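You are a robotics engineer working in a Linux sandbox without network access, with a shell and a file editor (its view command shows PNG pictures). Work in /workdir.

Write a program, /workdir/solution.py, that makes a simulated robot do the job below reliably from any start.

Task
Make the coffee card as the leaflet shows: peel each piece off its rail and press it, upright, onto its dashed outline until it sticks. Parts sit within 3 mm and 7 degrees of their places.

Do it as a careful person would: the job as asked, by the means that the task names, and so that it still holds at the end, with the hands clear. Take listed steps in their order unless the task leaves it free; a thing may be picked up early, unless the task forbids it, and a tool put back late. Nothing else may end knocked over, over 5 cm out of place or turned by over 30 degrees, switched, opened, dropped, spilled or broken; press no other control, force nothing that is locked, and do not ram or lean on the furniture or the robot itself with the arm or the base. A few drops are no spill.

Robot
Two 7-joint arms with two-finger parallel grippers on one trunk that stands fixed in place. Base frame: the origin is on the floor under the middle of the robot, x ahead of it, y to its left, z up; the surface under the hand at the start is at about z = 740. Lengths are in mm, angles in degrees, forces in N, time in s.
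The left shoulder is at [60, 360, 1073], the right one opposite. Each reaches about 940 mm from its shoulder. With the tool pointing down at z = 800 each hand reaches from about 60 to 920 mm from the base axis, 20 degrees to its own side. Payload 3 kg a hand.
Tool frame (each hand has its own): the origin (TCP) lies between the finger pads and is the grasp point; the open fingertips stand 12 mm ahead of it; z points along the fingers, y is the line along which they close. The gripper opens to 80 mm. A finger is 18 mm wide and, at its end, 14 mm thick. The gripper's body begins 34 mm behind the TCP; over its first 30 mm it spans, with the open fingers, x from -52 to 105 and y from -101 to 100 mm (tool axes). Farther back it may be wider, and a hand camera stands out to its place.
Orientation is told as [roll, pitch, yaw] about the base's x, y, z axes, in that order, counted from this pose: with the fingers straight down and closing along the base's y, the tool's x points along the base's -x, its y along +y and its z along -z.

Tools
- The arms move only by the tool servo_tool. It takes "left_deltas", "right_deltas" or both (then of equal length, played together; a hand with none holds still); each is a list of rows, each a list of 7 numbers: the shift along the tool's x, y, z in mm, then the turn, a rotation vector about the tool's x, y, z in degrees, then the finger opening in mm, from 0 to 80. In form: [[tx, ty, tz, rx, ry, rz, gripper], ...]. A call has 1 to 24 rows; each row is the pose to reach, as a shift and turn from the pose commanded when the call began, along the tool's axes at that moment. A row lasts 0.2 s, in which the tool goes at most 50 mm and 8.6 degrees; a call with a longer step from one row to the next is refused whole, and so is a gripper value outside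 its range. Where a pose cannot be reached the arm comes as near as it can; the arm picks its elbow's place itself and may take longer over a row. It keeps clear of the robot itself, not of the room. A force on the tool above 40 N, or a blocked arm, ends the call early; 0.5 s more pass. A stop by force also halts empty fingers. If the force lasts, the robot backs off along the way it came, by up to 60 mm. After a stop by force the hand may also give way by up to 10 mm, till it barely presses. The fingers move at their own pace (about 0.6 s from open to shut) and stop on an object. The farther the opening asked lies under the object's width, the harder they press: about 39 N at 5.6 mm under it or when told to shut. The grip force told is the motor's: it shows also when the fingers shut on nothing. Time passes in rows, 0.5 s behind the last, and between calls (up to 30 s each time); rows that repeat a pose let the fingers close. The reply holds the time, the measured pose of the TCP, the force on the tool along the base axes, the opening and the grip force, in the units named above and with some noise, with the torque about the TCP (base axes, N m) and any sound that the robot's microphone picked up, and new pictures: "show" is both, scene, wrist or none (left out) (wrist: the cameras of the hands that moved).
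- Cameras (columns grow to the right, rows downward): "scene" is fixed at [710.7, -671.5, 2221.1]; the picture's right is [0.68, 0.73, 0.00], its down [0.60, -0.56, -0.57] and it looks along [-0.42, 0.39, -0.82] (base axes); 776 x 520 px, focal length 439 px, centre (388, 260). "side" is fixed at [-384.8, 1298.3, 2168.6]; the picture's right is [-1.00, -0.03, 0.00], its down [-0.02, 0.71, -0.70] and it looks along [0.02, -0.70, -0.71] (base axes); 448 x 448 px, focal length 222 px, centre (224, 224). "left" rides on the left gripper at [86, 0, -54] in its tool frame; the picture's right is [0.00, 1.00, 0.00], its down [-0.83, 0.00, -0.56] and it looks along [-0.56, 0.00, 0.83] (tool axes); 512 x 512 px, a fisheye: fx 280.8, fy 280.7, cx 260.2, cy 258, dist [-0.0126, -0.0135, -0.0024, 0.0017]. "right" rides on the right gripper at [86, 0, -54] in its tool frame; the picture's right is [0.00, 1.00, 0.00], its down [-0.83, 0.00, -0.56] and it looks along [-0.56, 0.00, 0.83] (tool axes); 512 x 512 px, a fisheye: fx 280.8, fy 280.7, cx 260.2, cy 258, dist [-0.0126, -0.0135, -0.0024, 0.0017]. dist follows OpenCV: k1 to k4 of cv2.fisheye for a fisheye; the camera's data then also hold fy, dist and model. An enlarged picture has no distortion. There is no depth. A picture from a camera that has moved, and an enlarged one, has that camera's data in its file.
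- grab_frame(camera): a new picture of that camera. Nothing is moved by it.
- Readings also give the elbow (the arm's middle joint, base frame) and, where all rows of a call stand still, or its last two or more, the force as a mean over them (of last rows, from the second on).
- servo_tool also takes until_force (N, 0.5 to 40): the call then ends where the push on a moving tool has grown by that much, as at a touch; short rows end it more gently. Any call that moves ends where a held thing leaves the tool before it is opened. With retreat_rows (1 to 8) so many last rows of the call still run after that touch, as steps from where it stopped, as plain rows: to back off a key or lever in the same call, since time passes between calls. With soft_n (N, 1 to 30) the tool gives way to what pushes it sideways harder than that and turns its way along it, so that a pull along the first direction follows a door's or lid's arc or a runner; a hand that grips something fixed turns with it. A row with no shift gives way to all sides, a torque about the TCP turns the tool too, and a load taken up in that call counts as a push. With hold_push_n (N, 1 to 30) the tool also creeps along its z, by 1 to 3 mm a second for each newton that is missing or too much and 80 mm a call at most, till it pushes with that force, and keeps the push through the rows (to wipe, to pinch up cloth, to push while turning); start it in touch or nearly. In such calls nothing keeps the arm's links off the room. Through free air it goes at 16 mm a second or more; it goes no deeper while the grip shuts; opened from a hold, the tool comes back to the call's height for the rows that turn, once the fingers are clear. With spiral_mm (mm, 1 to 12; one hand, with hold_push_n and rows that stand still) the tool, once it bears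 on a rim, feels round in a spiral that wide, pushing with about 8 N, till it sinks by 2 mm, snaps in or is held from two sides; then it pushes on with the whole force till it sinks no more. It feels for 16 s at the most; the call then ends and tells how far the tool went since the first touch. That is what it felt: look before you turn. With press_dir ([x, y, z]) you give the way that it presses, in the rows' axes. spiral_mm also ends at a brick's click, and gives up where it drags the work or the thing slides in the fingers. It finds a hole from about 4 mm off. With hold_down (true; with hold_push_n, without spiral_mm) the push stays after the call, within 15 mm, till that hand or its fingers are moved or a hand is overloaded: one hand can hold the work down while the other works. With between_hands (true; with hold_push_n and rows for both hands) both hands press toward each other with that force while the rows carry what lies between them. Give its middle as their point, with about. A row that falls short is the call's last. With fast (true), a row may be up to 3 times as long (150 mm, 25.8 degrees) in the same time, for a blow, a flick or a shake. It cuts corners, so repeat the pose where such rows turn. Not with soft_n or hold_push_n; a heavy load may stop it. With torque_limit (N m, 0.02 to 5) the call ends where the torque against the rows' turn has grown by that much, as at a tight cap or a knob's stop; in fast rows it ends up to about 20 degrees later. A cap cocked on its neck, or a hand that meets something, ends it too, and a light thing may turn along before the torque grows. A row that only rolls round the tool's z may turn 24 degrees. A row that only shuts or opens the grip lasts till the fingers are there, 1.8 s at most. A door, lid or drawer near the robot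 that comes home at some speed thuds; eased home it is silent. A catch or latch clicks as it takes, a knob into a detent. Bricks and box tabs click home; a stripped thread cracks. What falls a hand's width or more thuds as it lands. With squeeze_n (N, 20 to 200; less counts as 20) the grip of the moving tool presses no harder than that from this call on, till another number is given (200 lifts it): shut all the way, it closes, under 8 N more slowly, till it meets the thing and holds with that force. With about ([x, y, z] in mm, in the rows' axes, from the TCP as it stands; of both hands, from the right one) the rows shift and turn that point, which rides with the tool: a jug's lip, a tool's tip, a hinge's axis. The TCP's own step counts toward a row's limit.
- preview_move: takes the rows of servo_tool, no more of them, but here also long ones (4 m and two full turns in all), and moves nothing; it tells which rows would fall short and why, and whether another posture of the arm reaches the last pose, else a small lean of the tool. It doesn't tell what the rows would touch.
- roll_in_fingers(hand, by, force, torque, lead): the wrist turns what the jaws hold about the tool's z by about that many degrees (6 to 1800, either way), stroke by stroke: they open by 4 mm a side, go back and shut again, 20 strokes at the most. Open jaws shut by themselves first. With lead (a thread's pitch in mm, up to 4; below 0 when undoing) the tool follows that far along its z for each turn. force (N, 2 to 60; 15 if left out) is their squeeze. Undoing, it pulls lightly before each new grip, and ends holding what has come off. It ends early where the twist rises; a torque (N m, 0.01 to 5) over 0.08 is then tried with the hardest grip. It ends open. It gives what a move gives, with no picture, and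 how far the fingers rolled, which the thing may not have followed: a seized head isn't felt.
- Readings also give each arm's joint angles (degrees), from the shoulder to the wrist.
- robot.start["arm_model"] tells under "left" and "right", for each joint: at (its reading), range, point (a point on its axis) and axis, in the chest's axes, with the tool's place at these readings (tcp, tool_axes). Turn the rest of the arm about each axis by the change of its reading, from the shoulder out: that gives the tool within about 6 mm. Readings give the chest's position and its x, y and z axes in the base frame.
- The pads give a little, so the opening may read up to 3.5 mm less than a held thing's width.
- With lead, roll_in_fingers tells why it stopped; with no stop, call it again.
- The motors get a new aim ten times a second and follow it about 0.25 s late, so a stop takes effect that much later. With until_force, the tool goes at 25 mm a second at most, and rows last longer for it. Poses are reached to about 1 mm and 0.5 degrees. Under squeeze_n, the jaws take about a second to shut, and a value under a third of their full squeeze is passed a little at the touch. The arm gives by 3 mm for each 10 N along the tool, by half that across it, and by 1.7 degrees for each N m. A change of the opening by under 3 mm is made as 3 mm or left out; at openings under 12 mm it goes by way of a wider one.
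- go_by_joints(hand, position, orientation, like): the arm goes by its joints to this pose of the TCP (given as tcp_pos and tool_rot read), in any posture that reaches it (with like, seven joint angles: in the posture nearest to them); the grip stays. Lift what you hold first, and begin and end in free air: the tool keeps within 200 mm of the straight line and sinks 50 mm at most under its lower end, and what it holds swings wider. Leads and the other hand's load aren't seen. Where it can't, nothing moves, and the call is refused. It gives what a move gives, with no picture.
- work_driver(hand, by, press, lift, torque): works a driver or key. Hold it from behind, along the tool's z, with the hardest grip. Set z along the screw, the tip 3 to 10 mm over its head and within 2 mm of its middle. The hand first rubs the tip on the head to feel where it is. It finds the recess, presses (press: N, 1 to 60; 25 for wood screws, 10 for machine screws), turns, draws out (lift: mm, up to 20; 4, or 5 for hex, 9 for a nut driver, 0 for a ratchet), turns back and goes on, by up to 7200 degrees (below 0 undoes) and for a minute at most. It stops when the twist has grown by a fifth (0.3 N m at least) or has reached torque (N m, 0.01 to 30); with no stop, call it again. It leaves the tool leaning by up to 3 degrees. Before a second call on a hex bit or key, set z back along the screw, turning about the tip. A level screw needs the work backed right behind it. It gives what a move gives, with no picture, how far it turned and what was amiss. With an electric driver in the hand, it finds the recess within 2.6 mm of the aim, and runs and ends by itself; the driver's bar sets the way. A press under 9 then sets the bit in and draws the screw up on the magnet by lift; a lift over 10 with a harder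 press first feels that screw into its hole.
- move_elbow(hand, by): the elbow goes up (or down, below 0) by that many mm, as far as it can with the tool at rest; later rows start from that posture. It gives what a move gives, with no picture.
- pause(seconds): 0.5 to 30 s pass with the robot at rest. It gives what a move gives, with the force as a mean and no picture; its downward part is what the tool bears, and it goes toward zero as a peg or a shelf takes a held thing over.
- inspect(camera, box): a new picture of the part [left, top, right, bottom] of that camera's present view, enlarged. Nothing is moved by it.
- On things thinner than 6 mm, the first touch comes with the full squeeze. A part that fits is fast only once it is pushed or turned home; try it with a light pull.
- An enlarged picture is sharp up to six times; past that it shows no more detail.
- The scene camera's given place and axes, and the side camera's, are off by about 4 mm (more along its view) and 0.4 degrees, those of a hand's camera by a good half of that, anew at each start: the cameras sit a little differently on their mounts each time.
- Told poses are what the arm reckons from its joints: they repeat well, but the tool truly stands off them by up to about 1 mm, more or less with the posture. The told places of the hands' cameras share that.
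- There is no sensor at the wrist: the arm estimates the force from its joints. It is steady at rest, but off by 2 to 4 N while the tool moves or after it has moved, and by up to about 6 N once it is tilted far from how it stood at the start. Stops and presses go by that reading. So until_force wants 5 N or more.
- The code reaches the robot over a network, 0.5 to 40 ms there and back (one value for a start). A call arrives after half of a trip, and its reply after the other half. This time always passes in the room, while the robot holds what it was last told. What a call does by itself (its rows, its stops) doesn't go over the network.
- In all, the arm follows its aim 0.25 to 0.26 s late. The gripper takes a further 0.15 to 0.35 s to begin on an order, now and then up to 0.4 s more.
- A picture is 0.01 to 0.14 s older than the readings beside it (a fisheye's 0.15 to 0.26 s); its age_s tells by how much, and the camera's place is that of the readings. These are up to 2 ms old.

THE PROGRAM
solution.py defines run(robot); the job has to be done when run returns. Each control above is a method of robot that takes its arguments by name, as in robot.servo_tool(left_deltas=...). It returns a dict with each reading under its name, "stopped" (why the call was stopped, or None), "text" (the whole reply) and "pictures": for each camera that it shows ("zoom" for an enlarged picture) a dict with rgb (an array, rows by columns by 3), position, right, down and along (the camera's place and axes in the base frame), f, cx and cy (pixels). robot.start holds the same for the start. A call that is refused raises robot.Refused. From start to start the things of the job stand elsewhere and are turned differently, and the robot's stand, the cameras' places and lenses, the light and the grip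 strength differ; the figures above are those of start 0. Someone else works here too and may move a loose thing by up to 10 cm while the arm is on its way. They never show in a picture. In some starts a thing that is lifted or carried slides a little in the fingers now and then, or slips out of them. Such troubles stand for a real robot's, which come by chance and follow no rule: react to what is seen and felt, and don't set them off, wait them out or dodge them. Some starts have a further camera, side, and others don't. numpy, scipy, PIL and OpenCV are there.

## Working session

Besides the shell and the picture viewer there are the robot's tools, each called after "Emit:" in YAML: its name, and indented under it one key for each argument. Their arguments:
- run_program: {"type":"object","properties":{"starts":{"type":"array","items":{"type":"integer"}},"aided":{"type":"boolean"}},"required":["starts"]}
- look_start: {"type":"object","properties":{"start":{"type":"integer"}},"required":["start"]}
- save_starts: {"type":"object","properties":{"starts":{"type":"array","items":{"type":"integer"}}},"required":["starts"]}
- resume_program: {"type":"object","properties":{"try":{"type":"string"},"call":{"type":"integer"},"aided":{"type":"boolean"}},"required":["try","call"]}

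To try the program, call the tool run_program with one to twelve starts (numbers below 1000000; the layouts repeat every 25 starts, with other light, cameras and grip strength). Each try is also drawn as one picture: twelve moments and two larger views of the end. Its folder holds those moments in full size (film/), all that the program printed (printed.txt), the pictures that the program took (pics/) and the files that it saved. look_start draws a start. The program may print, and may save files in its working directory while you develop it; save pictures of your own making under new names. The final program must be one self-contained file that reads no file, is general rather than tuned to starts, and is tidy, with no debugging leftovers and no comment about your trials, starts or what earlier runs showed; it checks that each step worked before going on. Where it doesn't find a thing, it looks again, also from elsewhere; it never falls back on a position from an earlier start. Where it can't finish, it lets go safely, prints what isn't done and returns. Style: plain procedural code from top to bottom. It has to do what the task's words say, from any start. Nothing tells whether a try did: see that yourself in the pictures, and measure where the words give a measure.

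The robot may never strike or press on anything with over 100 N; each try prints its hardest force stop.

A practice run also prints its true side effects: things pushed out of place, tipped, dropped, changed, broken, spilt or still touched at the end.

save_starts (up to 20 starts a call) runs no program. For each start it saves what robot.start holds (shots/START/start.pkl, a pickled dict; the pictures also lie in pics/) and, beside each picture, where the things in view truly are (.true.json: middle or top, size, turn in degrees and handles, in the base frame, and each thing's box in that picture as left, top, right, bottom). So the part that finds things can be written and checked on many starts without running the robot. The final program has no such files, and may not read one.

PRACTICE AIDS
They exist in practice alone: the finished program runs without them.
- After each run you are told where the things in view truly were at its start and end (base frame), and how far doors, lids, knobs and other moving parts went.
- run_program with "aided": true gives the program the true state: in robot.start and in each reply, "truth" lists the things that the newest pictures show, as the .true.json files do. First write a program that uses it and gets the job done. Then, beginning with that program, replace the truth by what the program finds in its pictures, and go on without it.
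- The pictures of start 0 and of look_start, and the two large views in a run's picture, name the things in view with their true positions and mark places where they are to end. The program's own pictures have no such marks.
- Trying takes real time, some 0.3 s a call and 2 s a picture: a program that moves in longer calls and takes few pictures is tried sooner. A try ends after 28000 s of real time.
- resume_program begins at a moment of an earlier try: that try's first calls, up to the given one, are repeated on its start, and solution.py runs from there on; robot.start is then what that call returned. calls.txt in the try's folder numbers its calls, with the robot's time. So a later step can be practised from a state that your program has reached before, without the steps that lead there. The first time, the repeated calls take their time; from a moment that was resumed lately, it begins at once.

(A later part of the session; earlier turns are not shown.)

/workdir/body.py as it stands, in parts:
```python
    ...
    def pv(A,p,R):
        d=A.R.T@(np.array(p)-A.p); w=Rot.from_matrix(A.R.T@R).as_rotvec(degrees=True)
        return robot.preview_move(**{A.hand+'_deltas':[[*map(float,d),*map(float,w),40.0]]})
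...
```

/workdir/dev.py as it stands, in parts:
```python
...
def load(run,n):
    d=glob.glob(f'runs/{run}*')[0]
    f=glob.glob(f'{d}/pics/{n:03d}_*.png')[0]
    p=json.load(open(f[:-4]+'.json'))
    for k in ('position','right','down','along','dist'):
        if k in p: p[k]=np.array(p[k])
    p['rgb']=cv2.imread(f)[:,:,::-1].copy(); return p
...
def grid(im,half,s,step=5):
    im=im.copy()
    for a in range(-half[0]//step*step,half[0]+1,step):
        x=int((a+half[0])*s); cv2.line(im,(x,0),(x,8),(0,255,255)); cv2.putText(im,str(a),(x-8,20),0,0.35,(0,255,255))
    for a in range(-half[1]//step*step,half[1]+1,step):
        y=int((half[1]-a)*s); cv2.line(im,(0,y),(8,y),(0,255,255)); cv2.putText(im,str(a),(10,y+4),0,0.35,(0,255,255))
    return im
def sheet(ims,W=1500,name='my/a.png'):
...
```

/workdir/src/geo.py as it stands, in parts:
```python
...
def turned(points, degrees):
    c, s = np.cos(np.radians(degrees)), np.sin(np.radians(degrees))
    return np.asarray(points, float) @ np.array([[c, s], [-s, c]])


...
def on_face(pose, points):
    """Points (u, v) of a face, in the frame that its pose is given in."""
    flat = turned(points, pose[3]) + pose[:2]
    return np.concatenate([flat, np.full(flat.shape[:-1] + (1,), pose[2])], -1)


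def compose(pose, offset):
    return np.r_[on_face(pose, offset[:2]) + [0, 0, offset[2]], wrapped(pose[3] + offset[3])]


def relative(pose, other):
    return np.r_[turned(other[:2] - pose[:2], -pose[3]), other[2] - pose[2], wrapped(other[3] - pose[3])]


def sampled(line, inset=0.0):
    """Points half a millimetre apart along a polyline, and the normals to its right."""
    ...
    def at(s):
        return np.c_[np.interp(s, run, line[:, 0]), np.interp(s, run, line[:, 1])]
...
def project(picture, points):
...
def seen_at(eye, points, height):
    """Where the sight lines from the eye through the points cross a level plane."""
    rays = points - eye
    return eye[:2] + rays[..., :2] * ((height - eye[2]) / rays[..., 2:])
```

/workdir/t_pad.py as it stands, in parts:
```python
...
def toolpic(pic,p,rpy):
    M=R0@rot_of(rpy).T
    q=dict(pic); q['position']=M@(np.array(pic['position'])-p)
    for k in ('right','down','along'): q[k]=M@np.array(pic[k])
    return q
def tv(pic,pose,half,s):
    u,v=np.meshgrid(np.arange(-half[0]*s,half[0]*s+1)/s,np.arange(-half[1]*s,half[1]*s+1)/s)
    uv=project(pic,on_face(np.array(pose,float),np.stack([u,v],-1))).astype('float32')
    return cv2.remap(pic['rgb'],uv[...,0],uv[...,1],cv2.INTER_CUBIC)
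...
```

View /workdir/my/a.png

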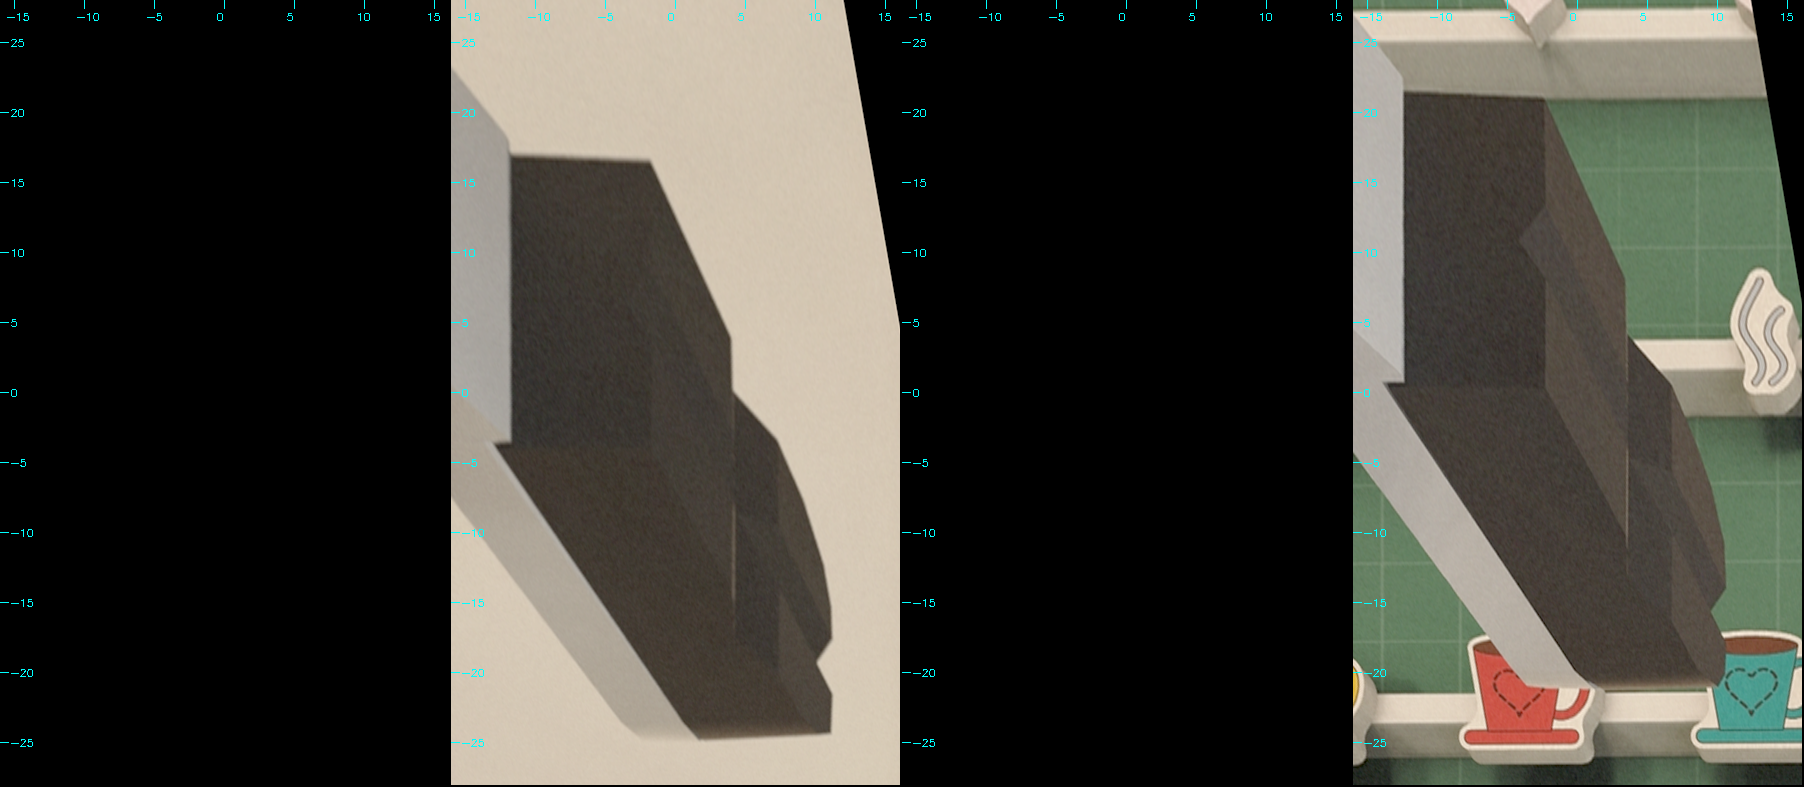

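```bash
cd /workdir; cat > src/match.py <<'EOF'
# ---------------------------------------------------------------- matching edges

def top_view(pictures, pose, half, scale):
    """The pictures laid out flat on a face, in log colour, and where they cover it."""
    u, v = np.meshgrid(*(np.arange(-h, h + 1) / scale for h in half))
    points = on_face(pose, np.stack([u, v], -1))
    view = np.zeros(u.shape + (3,), np.float32)
    covered = np.zeros(u.shape, bool)
    for picture in pictures:
        pixels = project(picture, points).astype(np.float32)
        fresh = ((pixels > 1) & (pixels < np.array(picture["rgb"].shape[1::-1]) - 2)).all(-1)
        fresh &= in_sight(picture, points) & ~covered
        shades = np.log(cv2.GaussianBlur(picture["rgb"].astype(np.float32), (0, 0), 0.6) + 12)
        view[fresh] = cv2.remap(shades, pixels, None, cv2.INTER_LINEAR)[fresh]
        covered |= fresh
    return view, covered


def in_sight(picture, points):
    """False for points that the fingers, or the piece in them, hide."""
    clear = np.ones(points.shape[:-1], bool)
    for pose, low, high in picture.get("blind", ()):
        spot = turned(seen_at(picture["position"], points, pose[2]) - pose[:2], -pose[3])
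        clear &= ((spot < low) | (spot > high)).any(-1)
    return clear


def edge_field(view, covered, scale, width, power):
    """Direction of edges and thin lines as a doubled angle; power 1 levels out their contrast."""
    smooth = cv2.GaussianBlur(view, (0, 0), max(0.12 * scale, 0.5))
    du, dv = (cv2.Sobel(smooth, cv2.CV_32F, *order) * scale / 8 for order in ((1, 0), (0, 1)))
    inner = cv2.erode(covered.astype(np.uint8), np.ones((9, 9), np.uint8))
    tensor = np.dstack([(du * du - dv * dv).sum(2), (2 * du * dv).sum(2), (du * du + dv * dv).sum(2)])
    tensor = cv2.GaussianBlur(tensor * inner[..., None], (0, 0), max(width * scale, 0.7))
    grain = 3 * np.median(tensor[inner > 0, 2]) if inner.any() else 0.0
    return tensor[..., :2] / (tensor[..., 2:] + np.float32(grain + 1e-4)) ** power


def values_at(image, pixels):
    return np.stack([map_coordinates(image[..., i], pixels.T[::-1], order=1) for i in range(image.shape[2])], -1)


def match(pictures, edges, guess, reach, swing, count=1, free_height=False):
    """Fits edges(pose, eye) near the guess. Gives (score, pose, colours) for the best few places."""
    def nearest_eye(pose):
        return min((np.asarray(p["position"]) for p in pictures), key=lambda e: np.linalg.norm(e - pose[:3]))

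    def laid(offset, points, normals):
        pose = compose(guess, offset)
        solid = on_face(pose, points[:, :2]) + points * [0, 0, 1]
        spots = turned(seen_at(nearest_eye(pose), solid, guess[2]) - guess[:2], -guess[3])
        return spots, turned(normals, 2 * offset[3])

    def doubled(pose):
        points, normals = edges(pose, nearest_eye(pose))
        return points, np.c_[normals[:, 0] ** 2 - normals[:, 1] ** 2, 2 * normals[:, 0] * normals[:, 1]]

    model = doubled(guess)
    step = min(4.0, np.degrees(1.0 / np.abs(model[0]).max()))
    angles = np.linspace(-swing, swing, 2 * int(np.ceil(swing / step)) + 1)
    layouts = [laid(np.array([0, 0, 0, angle]), *model) for angle in angles]
    span = np.ceil(2 * np.max([np.abs(spots).max(0) for spots, _ in layouts], 0)).astype(int) + 1
    slack = np.ceil(2 * np.broadcast_to(reach, 2)).astype(int)
    fine = int(np.clip(400 // (span + slack).max(), 1, 5))
    scale, half = 2 * fine, (span + slack) * fine
    view, covered = top_view(pictures, guess, half, scale)
    rough = edge_field(view, covered, scale, 0.6, 1.0)
    sharp = edge_field(view, covered, scale, 0.3, 0.75)

    best = np.full(2 * slack[::-1] + 1, -np.inf, np.float32)
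    best_angle = np.zeros_like(best)
    for angle, (spots, directions) in zip(angles, layouts):
        template = np.zeros((*(2 * span[::-1] + 1), 2), np.float32)
        np.add.at(template, tuple((np.rint(2 * spots).astype(int) + span).T[::-1]), directions)
        votes = cv2.matchTemplate(np.ascontiguousarray(rough[::fine, ::fine]), template, cv2.TM_CCORR)
        best_angle[votes > best] = angle
        best = np.maximum(best, votes)

    def agreement(field, offset, model):
        spots, directions = laid(offset, *model)
        return (values_at(field, spots * scale + half) * directions).sum()

    found = []
    for _ in range(count):
        row, column = np.unravel_index(best.argmax(), best.shape)
        start = np.array([(column - slack[0]) / 2, (row - slack[1]) / 2, 0.0, best_angle[row, column]])
        cv2.circle(best, (int(column), int(row)), int(span.min()), -1e9, -1)
        model = doubled(compose(guess, start))
        moves = np.diag([0.5, 0.5, 0.5, step / 2])[[0, 1, 2, 3] if free_height else [0, 1, 3]]
        result = minimize(lambda k: -agreement(sharp, start + k @ moves, model), np.zeros(len(moves)),
                          method="Nelder-Mead",
                          options=dict(initial_simplex=np.eye(len(moves) + 1)[:, 1:], xatol=0.03, fatol=0.1))
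        offset = start + result.x @ moves
        visible = values_at(covered[..., None].astype(np.float32), laid(offset, *model)[0] * scale + half).sum()
        score = agreement(rough, offset, model) / max(visible, min(0.6 * len(model[0]), 250))

        def colours(points, offset=offset):
            pixels = (turned(points, offset[3]) + offset[:2]) * scale + half
            known = values_at(covered[..., None].astype(np.float32), pixels)[:, 0] > 0.99
            return values_at(view, pixels)[known]

        found.append((score, compose(guess, offset), colours))
    return found
EOF
cat > t3.py <<'EOF'
from t_pad import *
from scipy.ndimage import map_coordinates
from scipy.optimize import minimize
exec(open('src/match.py').read())
import time
q=pickle.load(open('my/pad6.pkl','rb'))
T=np.array([(-12.3,21.6,-6.5),(-12.3,0.8,-6.5),(-13.8,0.7,-6.5),(0.9,-20.8,10.5),(10.5,-20.7,11),(10.7,-18.3,12),(9.6,-15.6,12),(10.7,-14,12),(10.5,-11,12),(9,-4.7,9.5),(6.8,0.5,6),(3.6,4.2,2),(3.6,8,1.5),(-2.2,21.1,-6.5)])
P=np.c_[T[:,1]+5,47-T[:,0],np.full(len(T),-3.)]
P=np.array([[*seen_at(q['position'],p,-z),-z] for p,z in zip(P,T[:,2])])
print(P.round(1))
EYE=np.array([-85.6,0,54.9])
def model(P):
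    L=np.vstack([P,P[:1]]); pts=[];nor=[]
    for sgn in (1,-1):
        for a,b in zip(L[:-1]*[1,sgn,1],L[1:]*[1,sgn,1]):
            fa,fb=seen_at(EYE,np.array([a,b]),-3); n=int(np.hypot(*(fb-fa))*2)
            pts+=list(a+(b-a)*((np.arange(n)+.5)/n)[:,None]); nor+=[turned((fb-fa)/np.hypot(*(fb-fa)),90)]*n
    return np.array(pts)+[0,0,3],np.array(nor)
pics=[]
for s in range(45):
    d=pickle.load(open(f'shots/{s}/start.pkl','rb'))
    for h in ('left','right'): pics.append(toolpic(d['pictures'][h],np.array(d[h+'_tcp_pos']),d[h+'_tool_rot']))
def fit(q,M):
    return max((match([q],lambda p,e:M,np.array([0,0,-3.+z,0]),14,0,free_height=True)[0] for z in (-6,-4,-2,0,2,4,6)),key=lambda f:f[0])
def cal(P,n):
    M=model(P); R=np.array([[f[0],*f[1]] for f in (fit(q,M) for q in pics[:n])]); R[:,3]+=3; return R
for dy in (0,-0.7,-1.4):
    t=time.time(); R=cal(P+[0,dy,0],40); print(dy,R.mean(0).round(3),R.std(0).round(2),R[:,0].min(),time.time()-t)
pickle.dump(P,open('my/padP.pkl','wb'))
EOF
python3 t3.py
```

```text
[[  8.3  49.7   6.5]
 [ -9.1  49.7   6.5]
 [ -9.2  51.    6.5]
 [ -6.8  52.  -10.5]
 [ -6.1  41.5 -11. ]
 [ -2.1  41.9 -12. ]
 [  1.   43.1 -12. ]
 [  2.8  41.9 -12. ]
 [  6.3  42.1 -12. ]
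 [  9.9  42.2  -9.5]
 [ 10.2  42.3  -6. ]
 [  7.6  42.7  -2. ]
 [ 10.5  42.3  -1.5]
 [  7.9  41.2   6.5]]
0 [ 0.886  2.46  -0.327 -1.596 -0.041] [0.01 2.38 1.16 3.21 0.29] 0.8412774837771785 20.22995376586914
-0.7 [ 0.884  1.224 -0.32  -0.808 -0.046] [0.01 2.35 1.15 3.16 0.29] 0.8318370911933032 19.127143621444702
-1.4 [ 0.877  0.005 -0.317 -0.026 -0.039] [0.02 2.31 1.12 3.12 0.29] 0.8175870223703866 18.671451091766357
```

```bash
cd /workdir; cat > t4.py <<'EOF'
src=open('t3.py').read().split("for dy in")[0].replace("print(P.round(1))","")
exec(src)
q5=pickle.load(open('my/pad5.pkl','rb'))
P0=np.c_[T[:,1]+5,47-T[:,0],np.full(len(T),-3.)]
def back(dl): return np.array([[*seen_at(q['position']+dl,p+dl,-z),-z] for p,z in zip(P0,T[:,2])])
P=P+[0,-1.4,0]
for it in range(3):
    M=model(P)
    f=max((match([q,q5],lambda p,e:M,np.array([0,0,-3.+z,0]),14,0,free_height=True)[0] for z in (-4,-2,0,2,4)),key=lambda f:f[0])
    dl=-(f[1][:3]+[0,0,3]); 
    P=back(dl); R=cal(P,90); m=R.mean(0); print(it,f[0],dl.round(2),m.round(3),R.std(0).round(2),R[:,0].min())
    # mean shift along the view is taken up by the half gap
    dy=m[3]/1.12; P=P+[0,dy,0]; P[:,0]+=m[1]+dy*1.75
R=cal(P,90); print(R.mean(0).round(3),R.std(0).round(2),R[:,0].min(),np.corrcoef(R[:,1],R[:,3])[0,1],np.abs(R[:,1:]).max(0))
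print(P.round(1).tolist())
pickle.dump((P,R),open('my/padP.pkl','wb'))
print(R[:4])
EOF
python3 t4.py
```

```text
0 0.8576418240996848 [-0.09 -1.48 -0.07] [ 0.877  0.054 -0.108 -0.217  0.008] [0.02 2.1  1.46 2.76 0.29] 0.8134656268999527
1 0.8530446500974521 [ 0.04 -1.46 -0.42] [ 0.884 -0.064 -0.107  0.123  0.006] [0.02 2.09 1.45 2.75 0.3 ] 0.8202196007100331
2 0.8605275092141138 [ 0.01 -1.47 -0.45] [ 0.883 -0.053 -0.107  0.168  0.009] [0.02 2.09 1.45 2.74 0.29] 0.8194389264100961
[ 0.885  0.001 -0.107  0.002  0.007] [0.02 2.09 1.46 2.75 0.29] 0.8228009505915521 -0.6464313905276535 [5.22397941 4.11916702 6.53859517 0.83584629]
[[7.6, 47.9, 6.5], [-9.6, 47.9, 6.5], [-9.7, 49.2, 6.5], [-7.1, 50.3, -10.5], [-6.4, 39.9, -11.0], [-2.5, 40.3, -12.0], [0.6, 41.5, -12.0], [2.5, 40.3, -12.0], [5.9, 40.5, -12.0], [9.4, 40.6, -9.5], [9.7, 40.6, -6.0], [7.1, 41.0, -2.0], [9.9, 40.6, -1.5], [7.2, 39.5, 6.5]]
[[ 0.88359623 -3.41808265  1.016617   -0.30085368  0.3565935 ]
 [ 0.86693227 -0.18286016  1.21163212  0.18266913  0.42283474]
 [ 0.89835145 -5.22397941 -0.45756843  3.10478393  0.20946418]
 [ 0.88690997 -2.30751865 -0.41111944  2.37422498  0.41963527]]
```

```bash
cd /workdir; cat > t5.py <<'EOF'
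from t_pad import *
from scipy.ndimage import map_coordinates
from scipy.optimize import minimize
exec(open('src/match.py').read())
import json
S=pickle.load(open('my/shapes.pkl','rb'))
for k,(P,c) in S.items(): print(k,P.max(0)-P.min(0))
for n in (9,11,13,15,19,21,24,26,28): print(n,load('012',n)['position'])
P,R=pickle.load(open('my/padP.pkl','rb'))
def rect(w,h): return [(-w/2,-h/2),(w/2,-h/2),(w/2,h/2),(-w/2,h/2),(-w/2,-h/2)]
p,n=sampled(rect(168,56)); M=(np.c_[p,np.zeros(len(p))],n)
out=[]
for s in range(45):
    d=pickle.load(open(f'shots/{s}/start.pkl','rb')); pic=d['pictures']['left']
    T=[t for t in json.load(open(f'shots/{s}/pics/000_left.true.json'))['things'] if 'white lower' in t['name']]
    if not T: continue
    c=T[0]['centre']
    f=max((match([pic],lambda p,e:M,np.array([c[0],c[1],761.+z,-90]),20,2,free_height=True)[0] for z in (-9,-3,3,9)),key=lambda f:f[0])
    out.append([f[0],*(f[1][:3]-[c[0],c[1],761]),*(R[2*s,1:4]),pic['position'][2]-761])
out=np.array(out); np.set_printoptions(suppress=True,precision=2); print(out[:20]); 
print((out[:,1:4]-out[:,4:7]).mean(0),(out[:,1:4]-out[:,4:7]).std(0),out[:,1:4].std(0), np.polyfit(out[:,6],out[:,3],1))
EOF
python3 t5.py
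```

```text
cup [32.72135084 28.29651695]
steam [15.67782968 30.08908165]
heart [13.50283516 12.3975626 ]
9 [ 594.8 -164.3  863.4]
11 [ 594.5 -109.8  864. ]
13 [ 680.2 -164.6  863.8]
15 [ 759.7 -165.5  863.6]
19 [769.1 329.2 862.1]
21 [768.8 238.7 862.6]
24 [678.4 284.6 961.1]
26 [584.5 284.2 961.7]
28 [678.7  58.3 952.9]
[[  0.94  -7.76   0.01   7.37  -3.42   1.02  -0.3  329.2 ]
 [  0.95  -7.08  -1.98   7.98  -5.22  -0.46   3.1  315.4 ]
 [  0.95  -6.42  -0.76   7.59  -1.82   0.24   2.97 316.7 ]
 [  0.95  -5.37  -0.07   7.73  -0.48   0.53  -1.13 335.4 ]
 [  0.95  -5.43  -1.17   3.01  -2.56   0.21  -1.5  298.4 ]
 [  0.96  -0.17  -2.63   2.17   3.33  -0.25  -5.13 384.7 ]
 [  0.96  -0.16  -1.64   3.68   2.44  -0.94  -1.1  298.4 ]
 [  0.95  -3.8   -2.44   6.62  -1.54  -1.07   0.51 353.7 ]
 [  0.97  -2.5    0.65   5.09  -1.19   0.57   2.73 279.4 ]
 [  0.96  -0.98   0.78   3.08   2.23   1.28  -2.76 292.6 ]
 [  0.96  -1.18  -0.88   4.83   1.03  -0.89  -0.68 285.2 ]
 [  0.95  -0.08   0.16   1.43   4.5   -0.16  -3.47 297.  ]
 [  0.94  -5.95  -3.45   7.46  -1.45  -2.12   2.06 300.3 ]
 [  0.94  -1.19  -2.36   5.61   3.05   0.9   -3.25 282.5 ]
 [  0.96  -0.83  -0.98   4.89   1.54  -0.84   0.97 314.1 ]
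 [  0.94  -6.64  -5.26   6.14   0.61  -0.7   -0.64 348.3 ]
 [  0.96   1.09  -0.7   -0.48   3.08  -0.28  -5.27 282.1 ]
 [  0.95  -0.36  -0.66   2.89   4.73  -1.21  -4.4  332.5 ]
 [  0.95  -5.4    1.62   7.64  -0.8    0.98   2.36 281.1 ]
 [  0.97  -4.31  -1.1    0.28  -1.89  -0.08  -2.3  305.9 ]]
[-3.25 -1.1   5.67] [1.67 1.05 1.59] [2.96 1.87 2.77] [0.87 5.59]
```

```bash
cd /workdir; cat > t6.py <<'EOF'
from t_pad import *
from scipy.ndimage import map_coordinates
from scipy.optimize import minimize
exec(open('src/match.py').read())
np.set_printoptions(suppress=True,precision=2)
P,R=pickle.load(open('my/padP.pkl','rb'))
def cal(n,run='012'):
    p=load(run,n); hand=1 if n<17 else 0
    # level tool x is the way the camera looks
    f=load(run,{9:7,24:22,28:27,31:29}.get(n,n-1)); a=f['along'].copy(); a[2]=0; a/=np.linalg.norm(a)
    M=np.array([a,np.cross([0,0,1],a),[0,0,1]]).T
    p['position']=p['position']-M@R[hand,1:4]; return p
def rect(w,h): return [(-w/2,-h/2),(w/2,-h/2),(w/2,h/2),(-w/2,h/2),(-w/2,-h/2)]
if __name__=='__main__':
  for n,c,sz in ((24,[680,285,761],(168,56)),(26,[585,285,761],(168,56)),(28,[680,60,752],(178,127))):
    p,nn=sampled(rect(*sz)); M=(np.c_[p,np.zeros(len(p))],nn)
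    pic=cal(n)
    for fh in (False,True):
        f=match([pic],lambda p,e:M,np.array([*c,-90.]),6,2,free_height=fh)[0]; print(n,f[0],f[1])
EOF
python3 t6.py
```

```text
24 0.9189109794291996 [678.76 284.29 761.   -89.68]
24 0.9490512984345855 [678.71 283.44 763.72 -89.69]
26 0.9711569775003576 [584.5  284.26 761.   -89.72]
26 0.9754529025100699 [584.46 283.48 763.57 -89.72]
28 0.7512816628973435 [678.88  58.84 752.   -89.86]
28 0.7549774257893449 [678.76  58.66 752.99 -89.79]
```

```bash
cd /workdir; cat > t7.py <<'EOF'
from t6 import *
def halfpos(prof,s):
    d=np.abs(np.diff(prof)); k=d.argmax(); w=d[max(k-int(s),0):k+int(s)+1]**2; return ((np.arange(max(k-int(s),0),k+int(s)+1)+.5)*w).sum()/w.sum()/s
for n,c,sz in ((24,[678.76,284.29,761,-89.68],(168,56)),(26,[584.5,284.26,761,-89.72],(168,56)),(28,[678.88,58.84,752,-89.86],(178,127))):
    pic=cal(n); s=10; H=(sz[0]//2+4,sz[1]//2+4); im=tv(pic,c,H,s).astype(float)
    g=im[...,0]
    pu=g[150:-150].mean(0); pv=g[:,400:-400].mean(1); w=65
    a=halfpos(pu[:w],s)-H[0]; b=H[0]-halfpos(pu[::-1][:w],s); c_=halfpos(pv[:w],s)-H[1]; d=H[1]-halfpos(pv[::-1][:w],s)
    print(n,a,b,b-a,c_,d,d-c_)
EOF
python3 t7.py; python3 -c "
import json
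for n in ('024_zoom','022_left','000_left'): print(open('/workdir/runs/012_start0/pics/%s.json'%n).read())"
```

```text
24 -84.35795130773704 85.46979318548567 169.82774449322272 -28.561542115741638 28.39508814016612 56.956630255907754
26 -84.1449515987251 85.15593285576772 169.3008844544928 -28.478477375190483 28.370500859331564 56.84897823452205
28 -92.47580366855325 88.65369732363635 181.1295009921896 -63.98888721772506 64.06530130732801 128.05418852505306
{"position": [678.4, 284.6, 961.1], "right": [1.0, 0.0051, 0.0028], "down": [0.0027, -0.8245, 0.5658], "along": [0.0053, -0.5658, -0.8245], "f": 331.7, "cx": 252.2, "cy": 537.8, "age_s": 0.176}
{"position": [678.4, 284.6, 961.2], "right": [1.0, 0.0052, 0.0033], "down": [0.0025, -0.8245, 0.5659], "along": [0.0057, -0.5659, -0.8245], "f": 280.8, "cx": 260.2, "cy": 258.0, "fy": 280.7, "dist": [-0.0126, -0.0135, -0.0024, 0.0017], "model": "fisheye", "age_s": 0.169}
{"position": [430.4, 242.2, 1090.2], "right": [-0.0028, 1.0, 0.0003], "down": [0.8268, 0.0022, 0.5625], "along": [0.5625, 0.0018, -0.8268], "f": 280.8, "cx": 260.2, "cy": 258.0, "fy": 280.7, "dist": [-0.0126, -0.0135, -0.0024, 0.0017], "model": "fisheye", "age_s": 0.166}
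```

```bash
cd /workdir; cat > t8.py <<'EOF'
from t6 import *
from dev import grid
S=pickle.load(open('my/shapes.pkl','rb'))
ims=[]; out={}
for k,n,c,H in (('cup',11,[595,-110,762.],(18,16)),('steam',13,[680,-165,762.],(9,16)),('heart',15,[760,-165,762.],(8,16))):
    P,cc=S[k]; P=(P-cc)*0.99
    if k=='steam':
        bad=(P[:,0]<0)&(P[:,1]<-1.8)&(P[:,1]>-5.5); P=P[~bad]
    if k=='heart': pass
    A=cv2.approxPolyDP(P.astype('float32'),0.11,True)[:,0]; 
    L=np.vstack([A,A[:1]]); area=np.cross(L[:-1],L[1:]).sum()/2
    if area<0: L=L[::-1]
    p,nn=sampled(L); M=(np.c_[p,np.zeros(len(p))],nn); pic=cal(n); pic['position'][2]-=0.7
    f=match([pic],lambda p,e:M,np.array([*c,-90.]),6,4)[0]; print(k,f[:2],len(A),area, match([pic],lambda p,e:M,np.array([*c,-90.]),6,4,free_height=True)[0][1])
    s=24; im=np.ascontiguousarray(tv(pic,f[1],H,s)[::-1]); im=(255*(im/255.)**0.7).astype('uint8')
    cv2.polylines(im,[np.int32(np.c_[(L[:,0]+H[0])*s,(H[1]-L[:,1])*s])],False,(0,255,255),1)
    ims.append(grid(im,H,s,2)); out[k]=L; print(np.round(L.astype(float),1).ravel().tolist())
sheet(ims,W=1900); pickle.dump(out,open('my/outl.pkl','wb'))
EOF
python3 t8.py 2>&1 | grep -v Warn
```

```text
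  L=np.vstack([A,A[:1]]); area=np.cross(L[:-1],L[1:]).sum()/2
cup (np.float64(0.8529038031124998), array([ 594.83, -109.64,  762.  ,  -89.78])) 38 752.53217 [ 594.84 -109.66  762.08  -89.79]
[-15.7, -12.7, -15.2, -13.2, -14.4, -13.8, -12.9, -14.0, 10.4, -14.0, 12.0, -13.6, 12.8, -12.9, 13.4, -11.6, 13.5, -10.6, 13.1, -8.2, 13.4, -6.5, 13.9, -5.3, 15.3, -3.3, 15.9, -0.9, 16.2, 1.1, 16.1, 3.5, 15.7, 5.0, 15.1, 6.3, 14.1, 7.5, 11.5, 9.4, 9.7, 12.0, 8.9, 12.5, 6.8, 13.2, 1.9, 13.9, -3.8, 14.0, -9.0, 13.5, -11.2, 13.0, -13.0, 12.3, -13.9, 11.4, -14.2, 10.2, -11.9, -2.7, -12.0, -4.2, -12.3, -5.6, -12.8, -6.5, -13.6, -7.4, -15.4, -8.7, -16.0, -9.6, -16.2, -11.3, -15.7, -12.7]
steam (np.float64(0.780942167688984), array([ 680.84, -165.21,  762.  ,  -89.84])) 36 326.09055 [ 680.84 -165.21  762.29  -89.87]
[2.5, -14.9, 3.9, -14.3, 5.7, -12.7, 7.2, -10.7, 7.7, -9.1, 7.8, -7.6, 7.6, -6.6, 6.1, -3.2, 5.6, -0.8, 5.8, 1.4, 6.9, 4.2, 7.0, 5.4, 6.8, 6.1, 6.3, 6.9, 4.6, 8.4, 3.4, 9.6, 2.6, 10.9, 1.9, 13.0, 1.4, 13.8, 0.8, 14.3, -0.1, 14.8, -1.3, 14.9, -2.4, 14.4, -3.3, 13.6, -6.0, 8.3, -7.1, 5.8, -7.5, 4.1, -7.7, 1.1, -7.0, -1.5, -4.9, -5.6, -4.4, -7.0, -4.2, -9.2, -4.7, -12.2, -4.2, -13.6, -3.3, -14.4, -2.5, -14.8, 2.5, -14.9]
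heart (np.float64(0.6422810050514727), array([ 759.9 , -165.1 ,  762.  ,  -89.94])) 29 107.68319 [ 759.9  -165.1   761.42  -89.89]
[0.3, -6.1, 0.6, -5.8, 1.5, -4.3, 2.3, -3.6, 3.1, -3.2, 3.4, -2.5, 5.1, -1.0, 6.0, 0.2, 6.6, 1.8, 6.6, 3.5, 5.6, 5.0, 5.1, 5.5, 4.0, 6.0, 3.0, 6.1, 2.0, 6.0, 1.1, 5.6, 0.1, 4.9, -1.9, 6.0, -3.1, 6.1, -4.1, 5.9, -5.5, 5.0, -6.4, 3.8, -6.7, 2.4, -6.5, 1.2, -5.9, 0.1, -5.0, -1.1, -2.9, -3.2, -1.7, -4.1, -0.4, -5.9, 0.3, -6.1]
```

View /workdir/my/a.png

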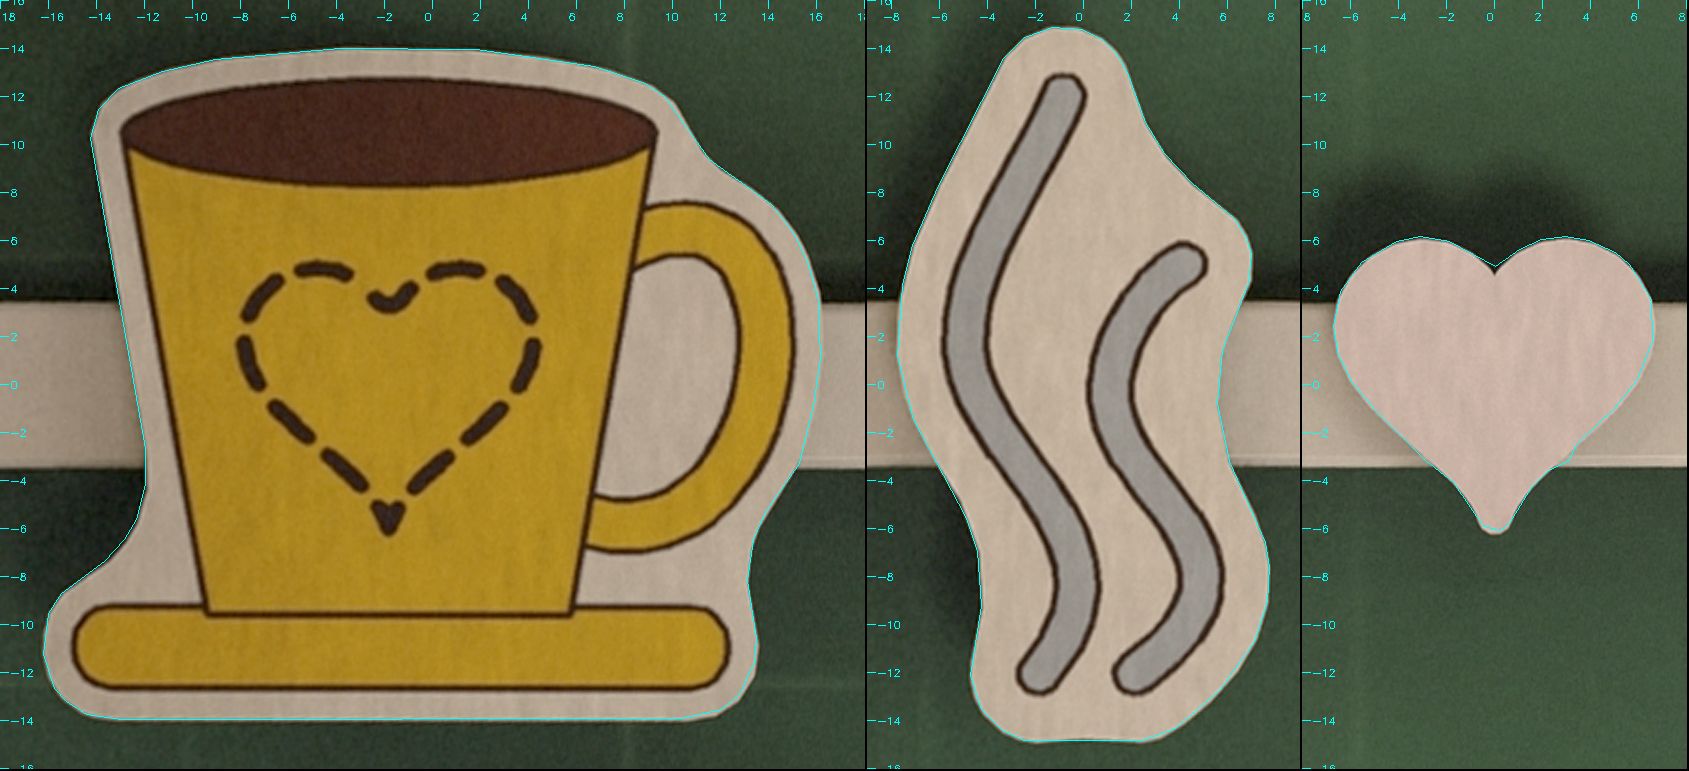

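```bash
cd /workdir; cat > src/shapes.py <<'EOF'
# ---------------------------------------------------------------- the pieces, in mm, anticlockwise

def ellipse(u, v, a, b):
    return [(u + a * np.cos(t), v + b * np.sin(t)) for t in np.linspace(0, 2 * np.pi, 49)]


def rectangle(a, b):
    return [(-a, -b), (a, -b), (a, b), (-a, b), (-a, -b)]


def mirrored(half):
    return half + [(-u, v) for u, v in half[::-1]]


CUP = [(-13, -14), (10.4, -14), (12, -13.6), (13.1, -12.4), (13.5, -10.6), (13.1, -8.2), (13.6, -6), (15.3, -3.3),
       (16.2, 1.1), (16, 4), (15.1, 6.3), (14.1, 7.5), (11.5, 9.4), (9.7, 12), (6.8, 13.2), (1.9, 13.9), (-3.8, 14),
       (-9, 13.5), (-13, 12.3), (-14.2, 10.5), (-11.9, -2.7), (-12.2, -5.5), (-13.6, -7.4), (-15.6, -8.9),
       (-16.2, -11.3), (-15.2, -13.2), (-13, -14)]
CUP_PRINT = [(ellipse(-1.75, 10.5, 11.15, 2.25), 0),
             ([(-12.8, 10.3), (-9.4, -9.5), (5.9, -9.5), (9.3, 10.3)], 0),
             ([(-9.4, -9.3), (-13.8, -9.3), (-14.8, -11), (-13.8, -12.6), (11.4, -12.6), (12.4, -11), (11.4, -9.3),
               (5.9, -9.3)], 0)]
CUP_PRINT += [([(6.6, -5.7), (8.5, -5.9), (10.5, -5.2), (12.3, -3.2), (13.5, -0.8), (13.9, 1.8), (13.2, 4.7),
                (11.9, 6.1), (10.4, 6.5), (8.6, 6)], side) for side in (-1.1, 1.1)]
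STEAM = [(-2.5, -14.8), (2.5, -14.9), (3.9, -14.3), (5.7, -12.7), (7.2, -10.7), (7.8, -8.6), (7.6, -6.6), (6.1, -3.2),
         (5.6, -0.8), (5.8, 1.4), (6.9, 4.2), (6.9, 5.8), (6.3, 6.9), (3.4, 9.6), (2.6, 10.9), (1.6, 13.6), (0, 14.8),
         (-1.6, 14.8), (-3.3, 13.6), (-6, 8.3), (-7.3, 5), (-7.7, 1.1), (-7, -1.5), (-4.9, -5.6), (-4.4, -7),
         (-4.2, -9.2), (-4.7, -12.2), (-4.1, -13.8), (-2.5, -14.8)]
STEAM_PRINT = [(line, side) for side in (-0.87, 0.87) for line in (
    [(-0.8, 12), (-3.5, 7), (-4.7, 4), (-5, 1.5), (-4.2, -1), (-1.5, -5), (-0.4, -7.3), (-0.3, -9), (-1.8, -12)],
    [(4.2, 5), (2.4, 3.3), (1.3, 1), (1.2, -0.8), (2, -2.8), (4.2, -5.8), (4.9, -8), (4.4, -10), (2.2, -12)])]
HEART = mirrored([(0, -6.1), (0.5, -5.9), (1.6, -4.2), (5, -1), (6.2, 0.6), (6.7, 2.4), (6.4, 3.8), (5.5, 5), (4, 6),
                  (2.5, 6.1), (1.1, 5.6), (0, 4.7)])
BANNER = mirrored([(0, -8), (30, -8), (26, 0), (30, 8), (0, 8)])
EOF
cat > t9.py <<'EOF'
from t6 import *
from dev import grid
exec(open('src/shapes.py').read())
def M(line,inset=0):
    p,nn=sampled(line,inset); m=(np.c_[p,np.zeros(len(p))],nn); return lambda p,e:m
OV=ellipse(0,0,25,13)
ims=[]
for n,c,z,slots in ((26,[585,285],762.5,[(CUP,-66,6),(OV,-19,6),(CUP,28,6),(CUP,65,6)]),(24,[680,285],762.5,[(STEAM,-67,-9),(STEAM,27,-9),(STEAM,64,-9),(BANNER,-20,11)]),(28,[680,60],753.3,[(rectangle(84,28),0,-30.3),(rectangle(84,28),0,30.3)]),(11,[595,-110],762.7,[(HEART,-1.8,-.4)])):
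    pic=cal(n); o={26:rectangle(84,28),24:rectangle(84,28),28:rectangle(89,63.5),11:CUP}[n]
    f=match([pic],M(o),np.array([*c,z,-90.]),6,2)[0]; print(n,f[:2])
    for sh,u,v in slots:
        r=[]
        for ins in (0.4,0.6,0.8):
            g=match([pic],M(sh,ins),compose(f[1],np.array([u,v,0,0.])),4,2)[0]; r.append(round(g[0],2))
            if ins==0.6: rel=relative(f[1],g[1])
        print('   ',rel,r)
for n,c,sh,H in ((19,[770,330,762.7],OV,(28,15)),(21,[770,240,762.7],BANNER,(33,15))):
    pic=cal(n); f=match([pic],M(sh),np.array([*c,-90.]),6,2)[0]; print(f[:2]); L=np.array(sh)
    s=14; im=np.ascontiguousarray(tv(pic,f[1],H,s)[::-1]); im=(255*(im/255.)**0.7).astype('uint8')
    cv2.polylines(im,[np.int32(np.c_[(L[:,0]+H[0])*s,(H[1]-L[:,1])*s])],False,(0,255,255),1); ims.append(grid(im,H,s,2))
# leaflets of all layouts
sheet(ims,W=1900)
EOF
python3 t9.py
cat > t10.py <<'EOF'
from t_pad import *
import json
ims=[]
for s in range(25):
    d=pickle.load(open(f'shots/{s}/start.pkl','rb'))
    b=[t for t in json.load(open(f'shots/{s}/pics/000_scene.true.json'))['things'] if 'board' in t['name']][0]['centre']
    best=None
    for h in ('left',):
        pic=d['pictures'][h]
        im=tv(pic,[b[0]+10,b[1]+0,761,-90],(330,330),0.55)[::-1]
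    ims.append(np.ascontiguousarray(im))
sheet(ims,W=1850,name='my/b.png')
EOF
python3 t10.py
```

```text
26 (np.float64(0.9776396040535216), array([584.47, 283.74, 762.5 , -89.72]))
    [-64.52   5.03   0.    -0.09] [np.float64(0.66), np.float64(0.66), np.float64(0.65)]
    [-19.08   4.85   0.    -1.44] [np.float64(0.72), np.float64(0.72), np.float64(0.72)]
    [28.45  5.01  0.    0.16] [np.float64(0.74), np.float64(0.75), np.float64(0.75)]
    [65.43  4.95  0.    0.22] [np.float64(0.78), np.float64(0.78), np.float64(0.77)]
24 (np.float64(0.9490134405944429), array([678.74, 283.76, 762.5 , -89.66]))
    [-65.94  -8.11   0.     1.26] [np.float64(0.65), np.float64(0.64), np.float64(0.64)]
    [27.48 -8.74  0.   -0.16] [np.float64(0.6), np.float64(0.6), np.float64(0.6)]
    [64.58 -8.76  0.   -0.14] [np.float64(0.61), np.float64(0.61), np.float64(0.61)]
    [-18.95  12.1    0.     0.  ] [np.float64(0.51), np.float64(0.51), np.float64(0.5)]
28 (np.float64(0.7481144953919834), array([678.71,  58.58, 753.3 , -89.78]))
    [  0.86 -29.31   0.     0.11] [np.float64(0.76), np.float64(0.77), np.float64(0.75)]
    [ 0.7  31.54  0.    0.13] [np.float64(0.76), np.float64(0.77), np.float64(0.76)]
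11 (np.float64(0.8380543415296415), array([ 594.86, -109.61,  762.7 ,  -89.6 ]))
    [-1.79 -1.13  0.   -0.06] [np.float64(0.28), np.float64(0.27), np.float64(0.26)]
(np.float64(0.6567082139102528), array([768.87, 329.36, 762.7 , -89.38]))
(np.float64(0.8207116596898473), array([769.9 , 238.73, 762.7 , -89.67]))
```

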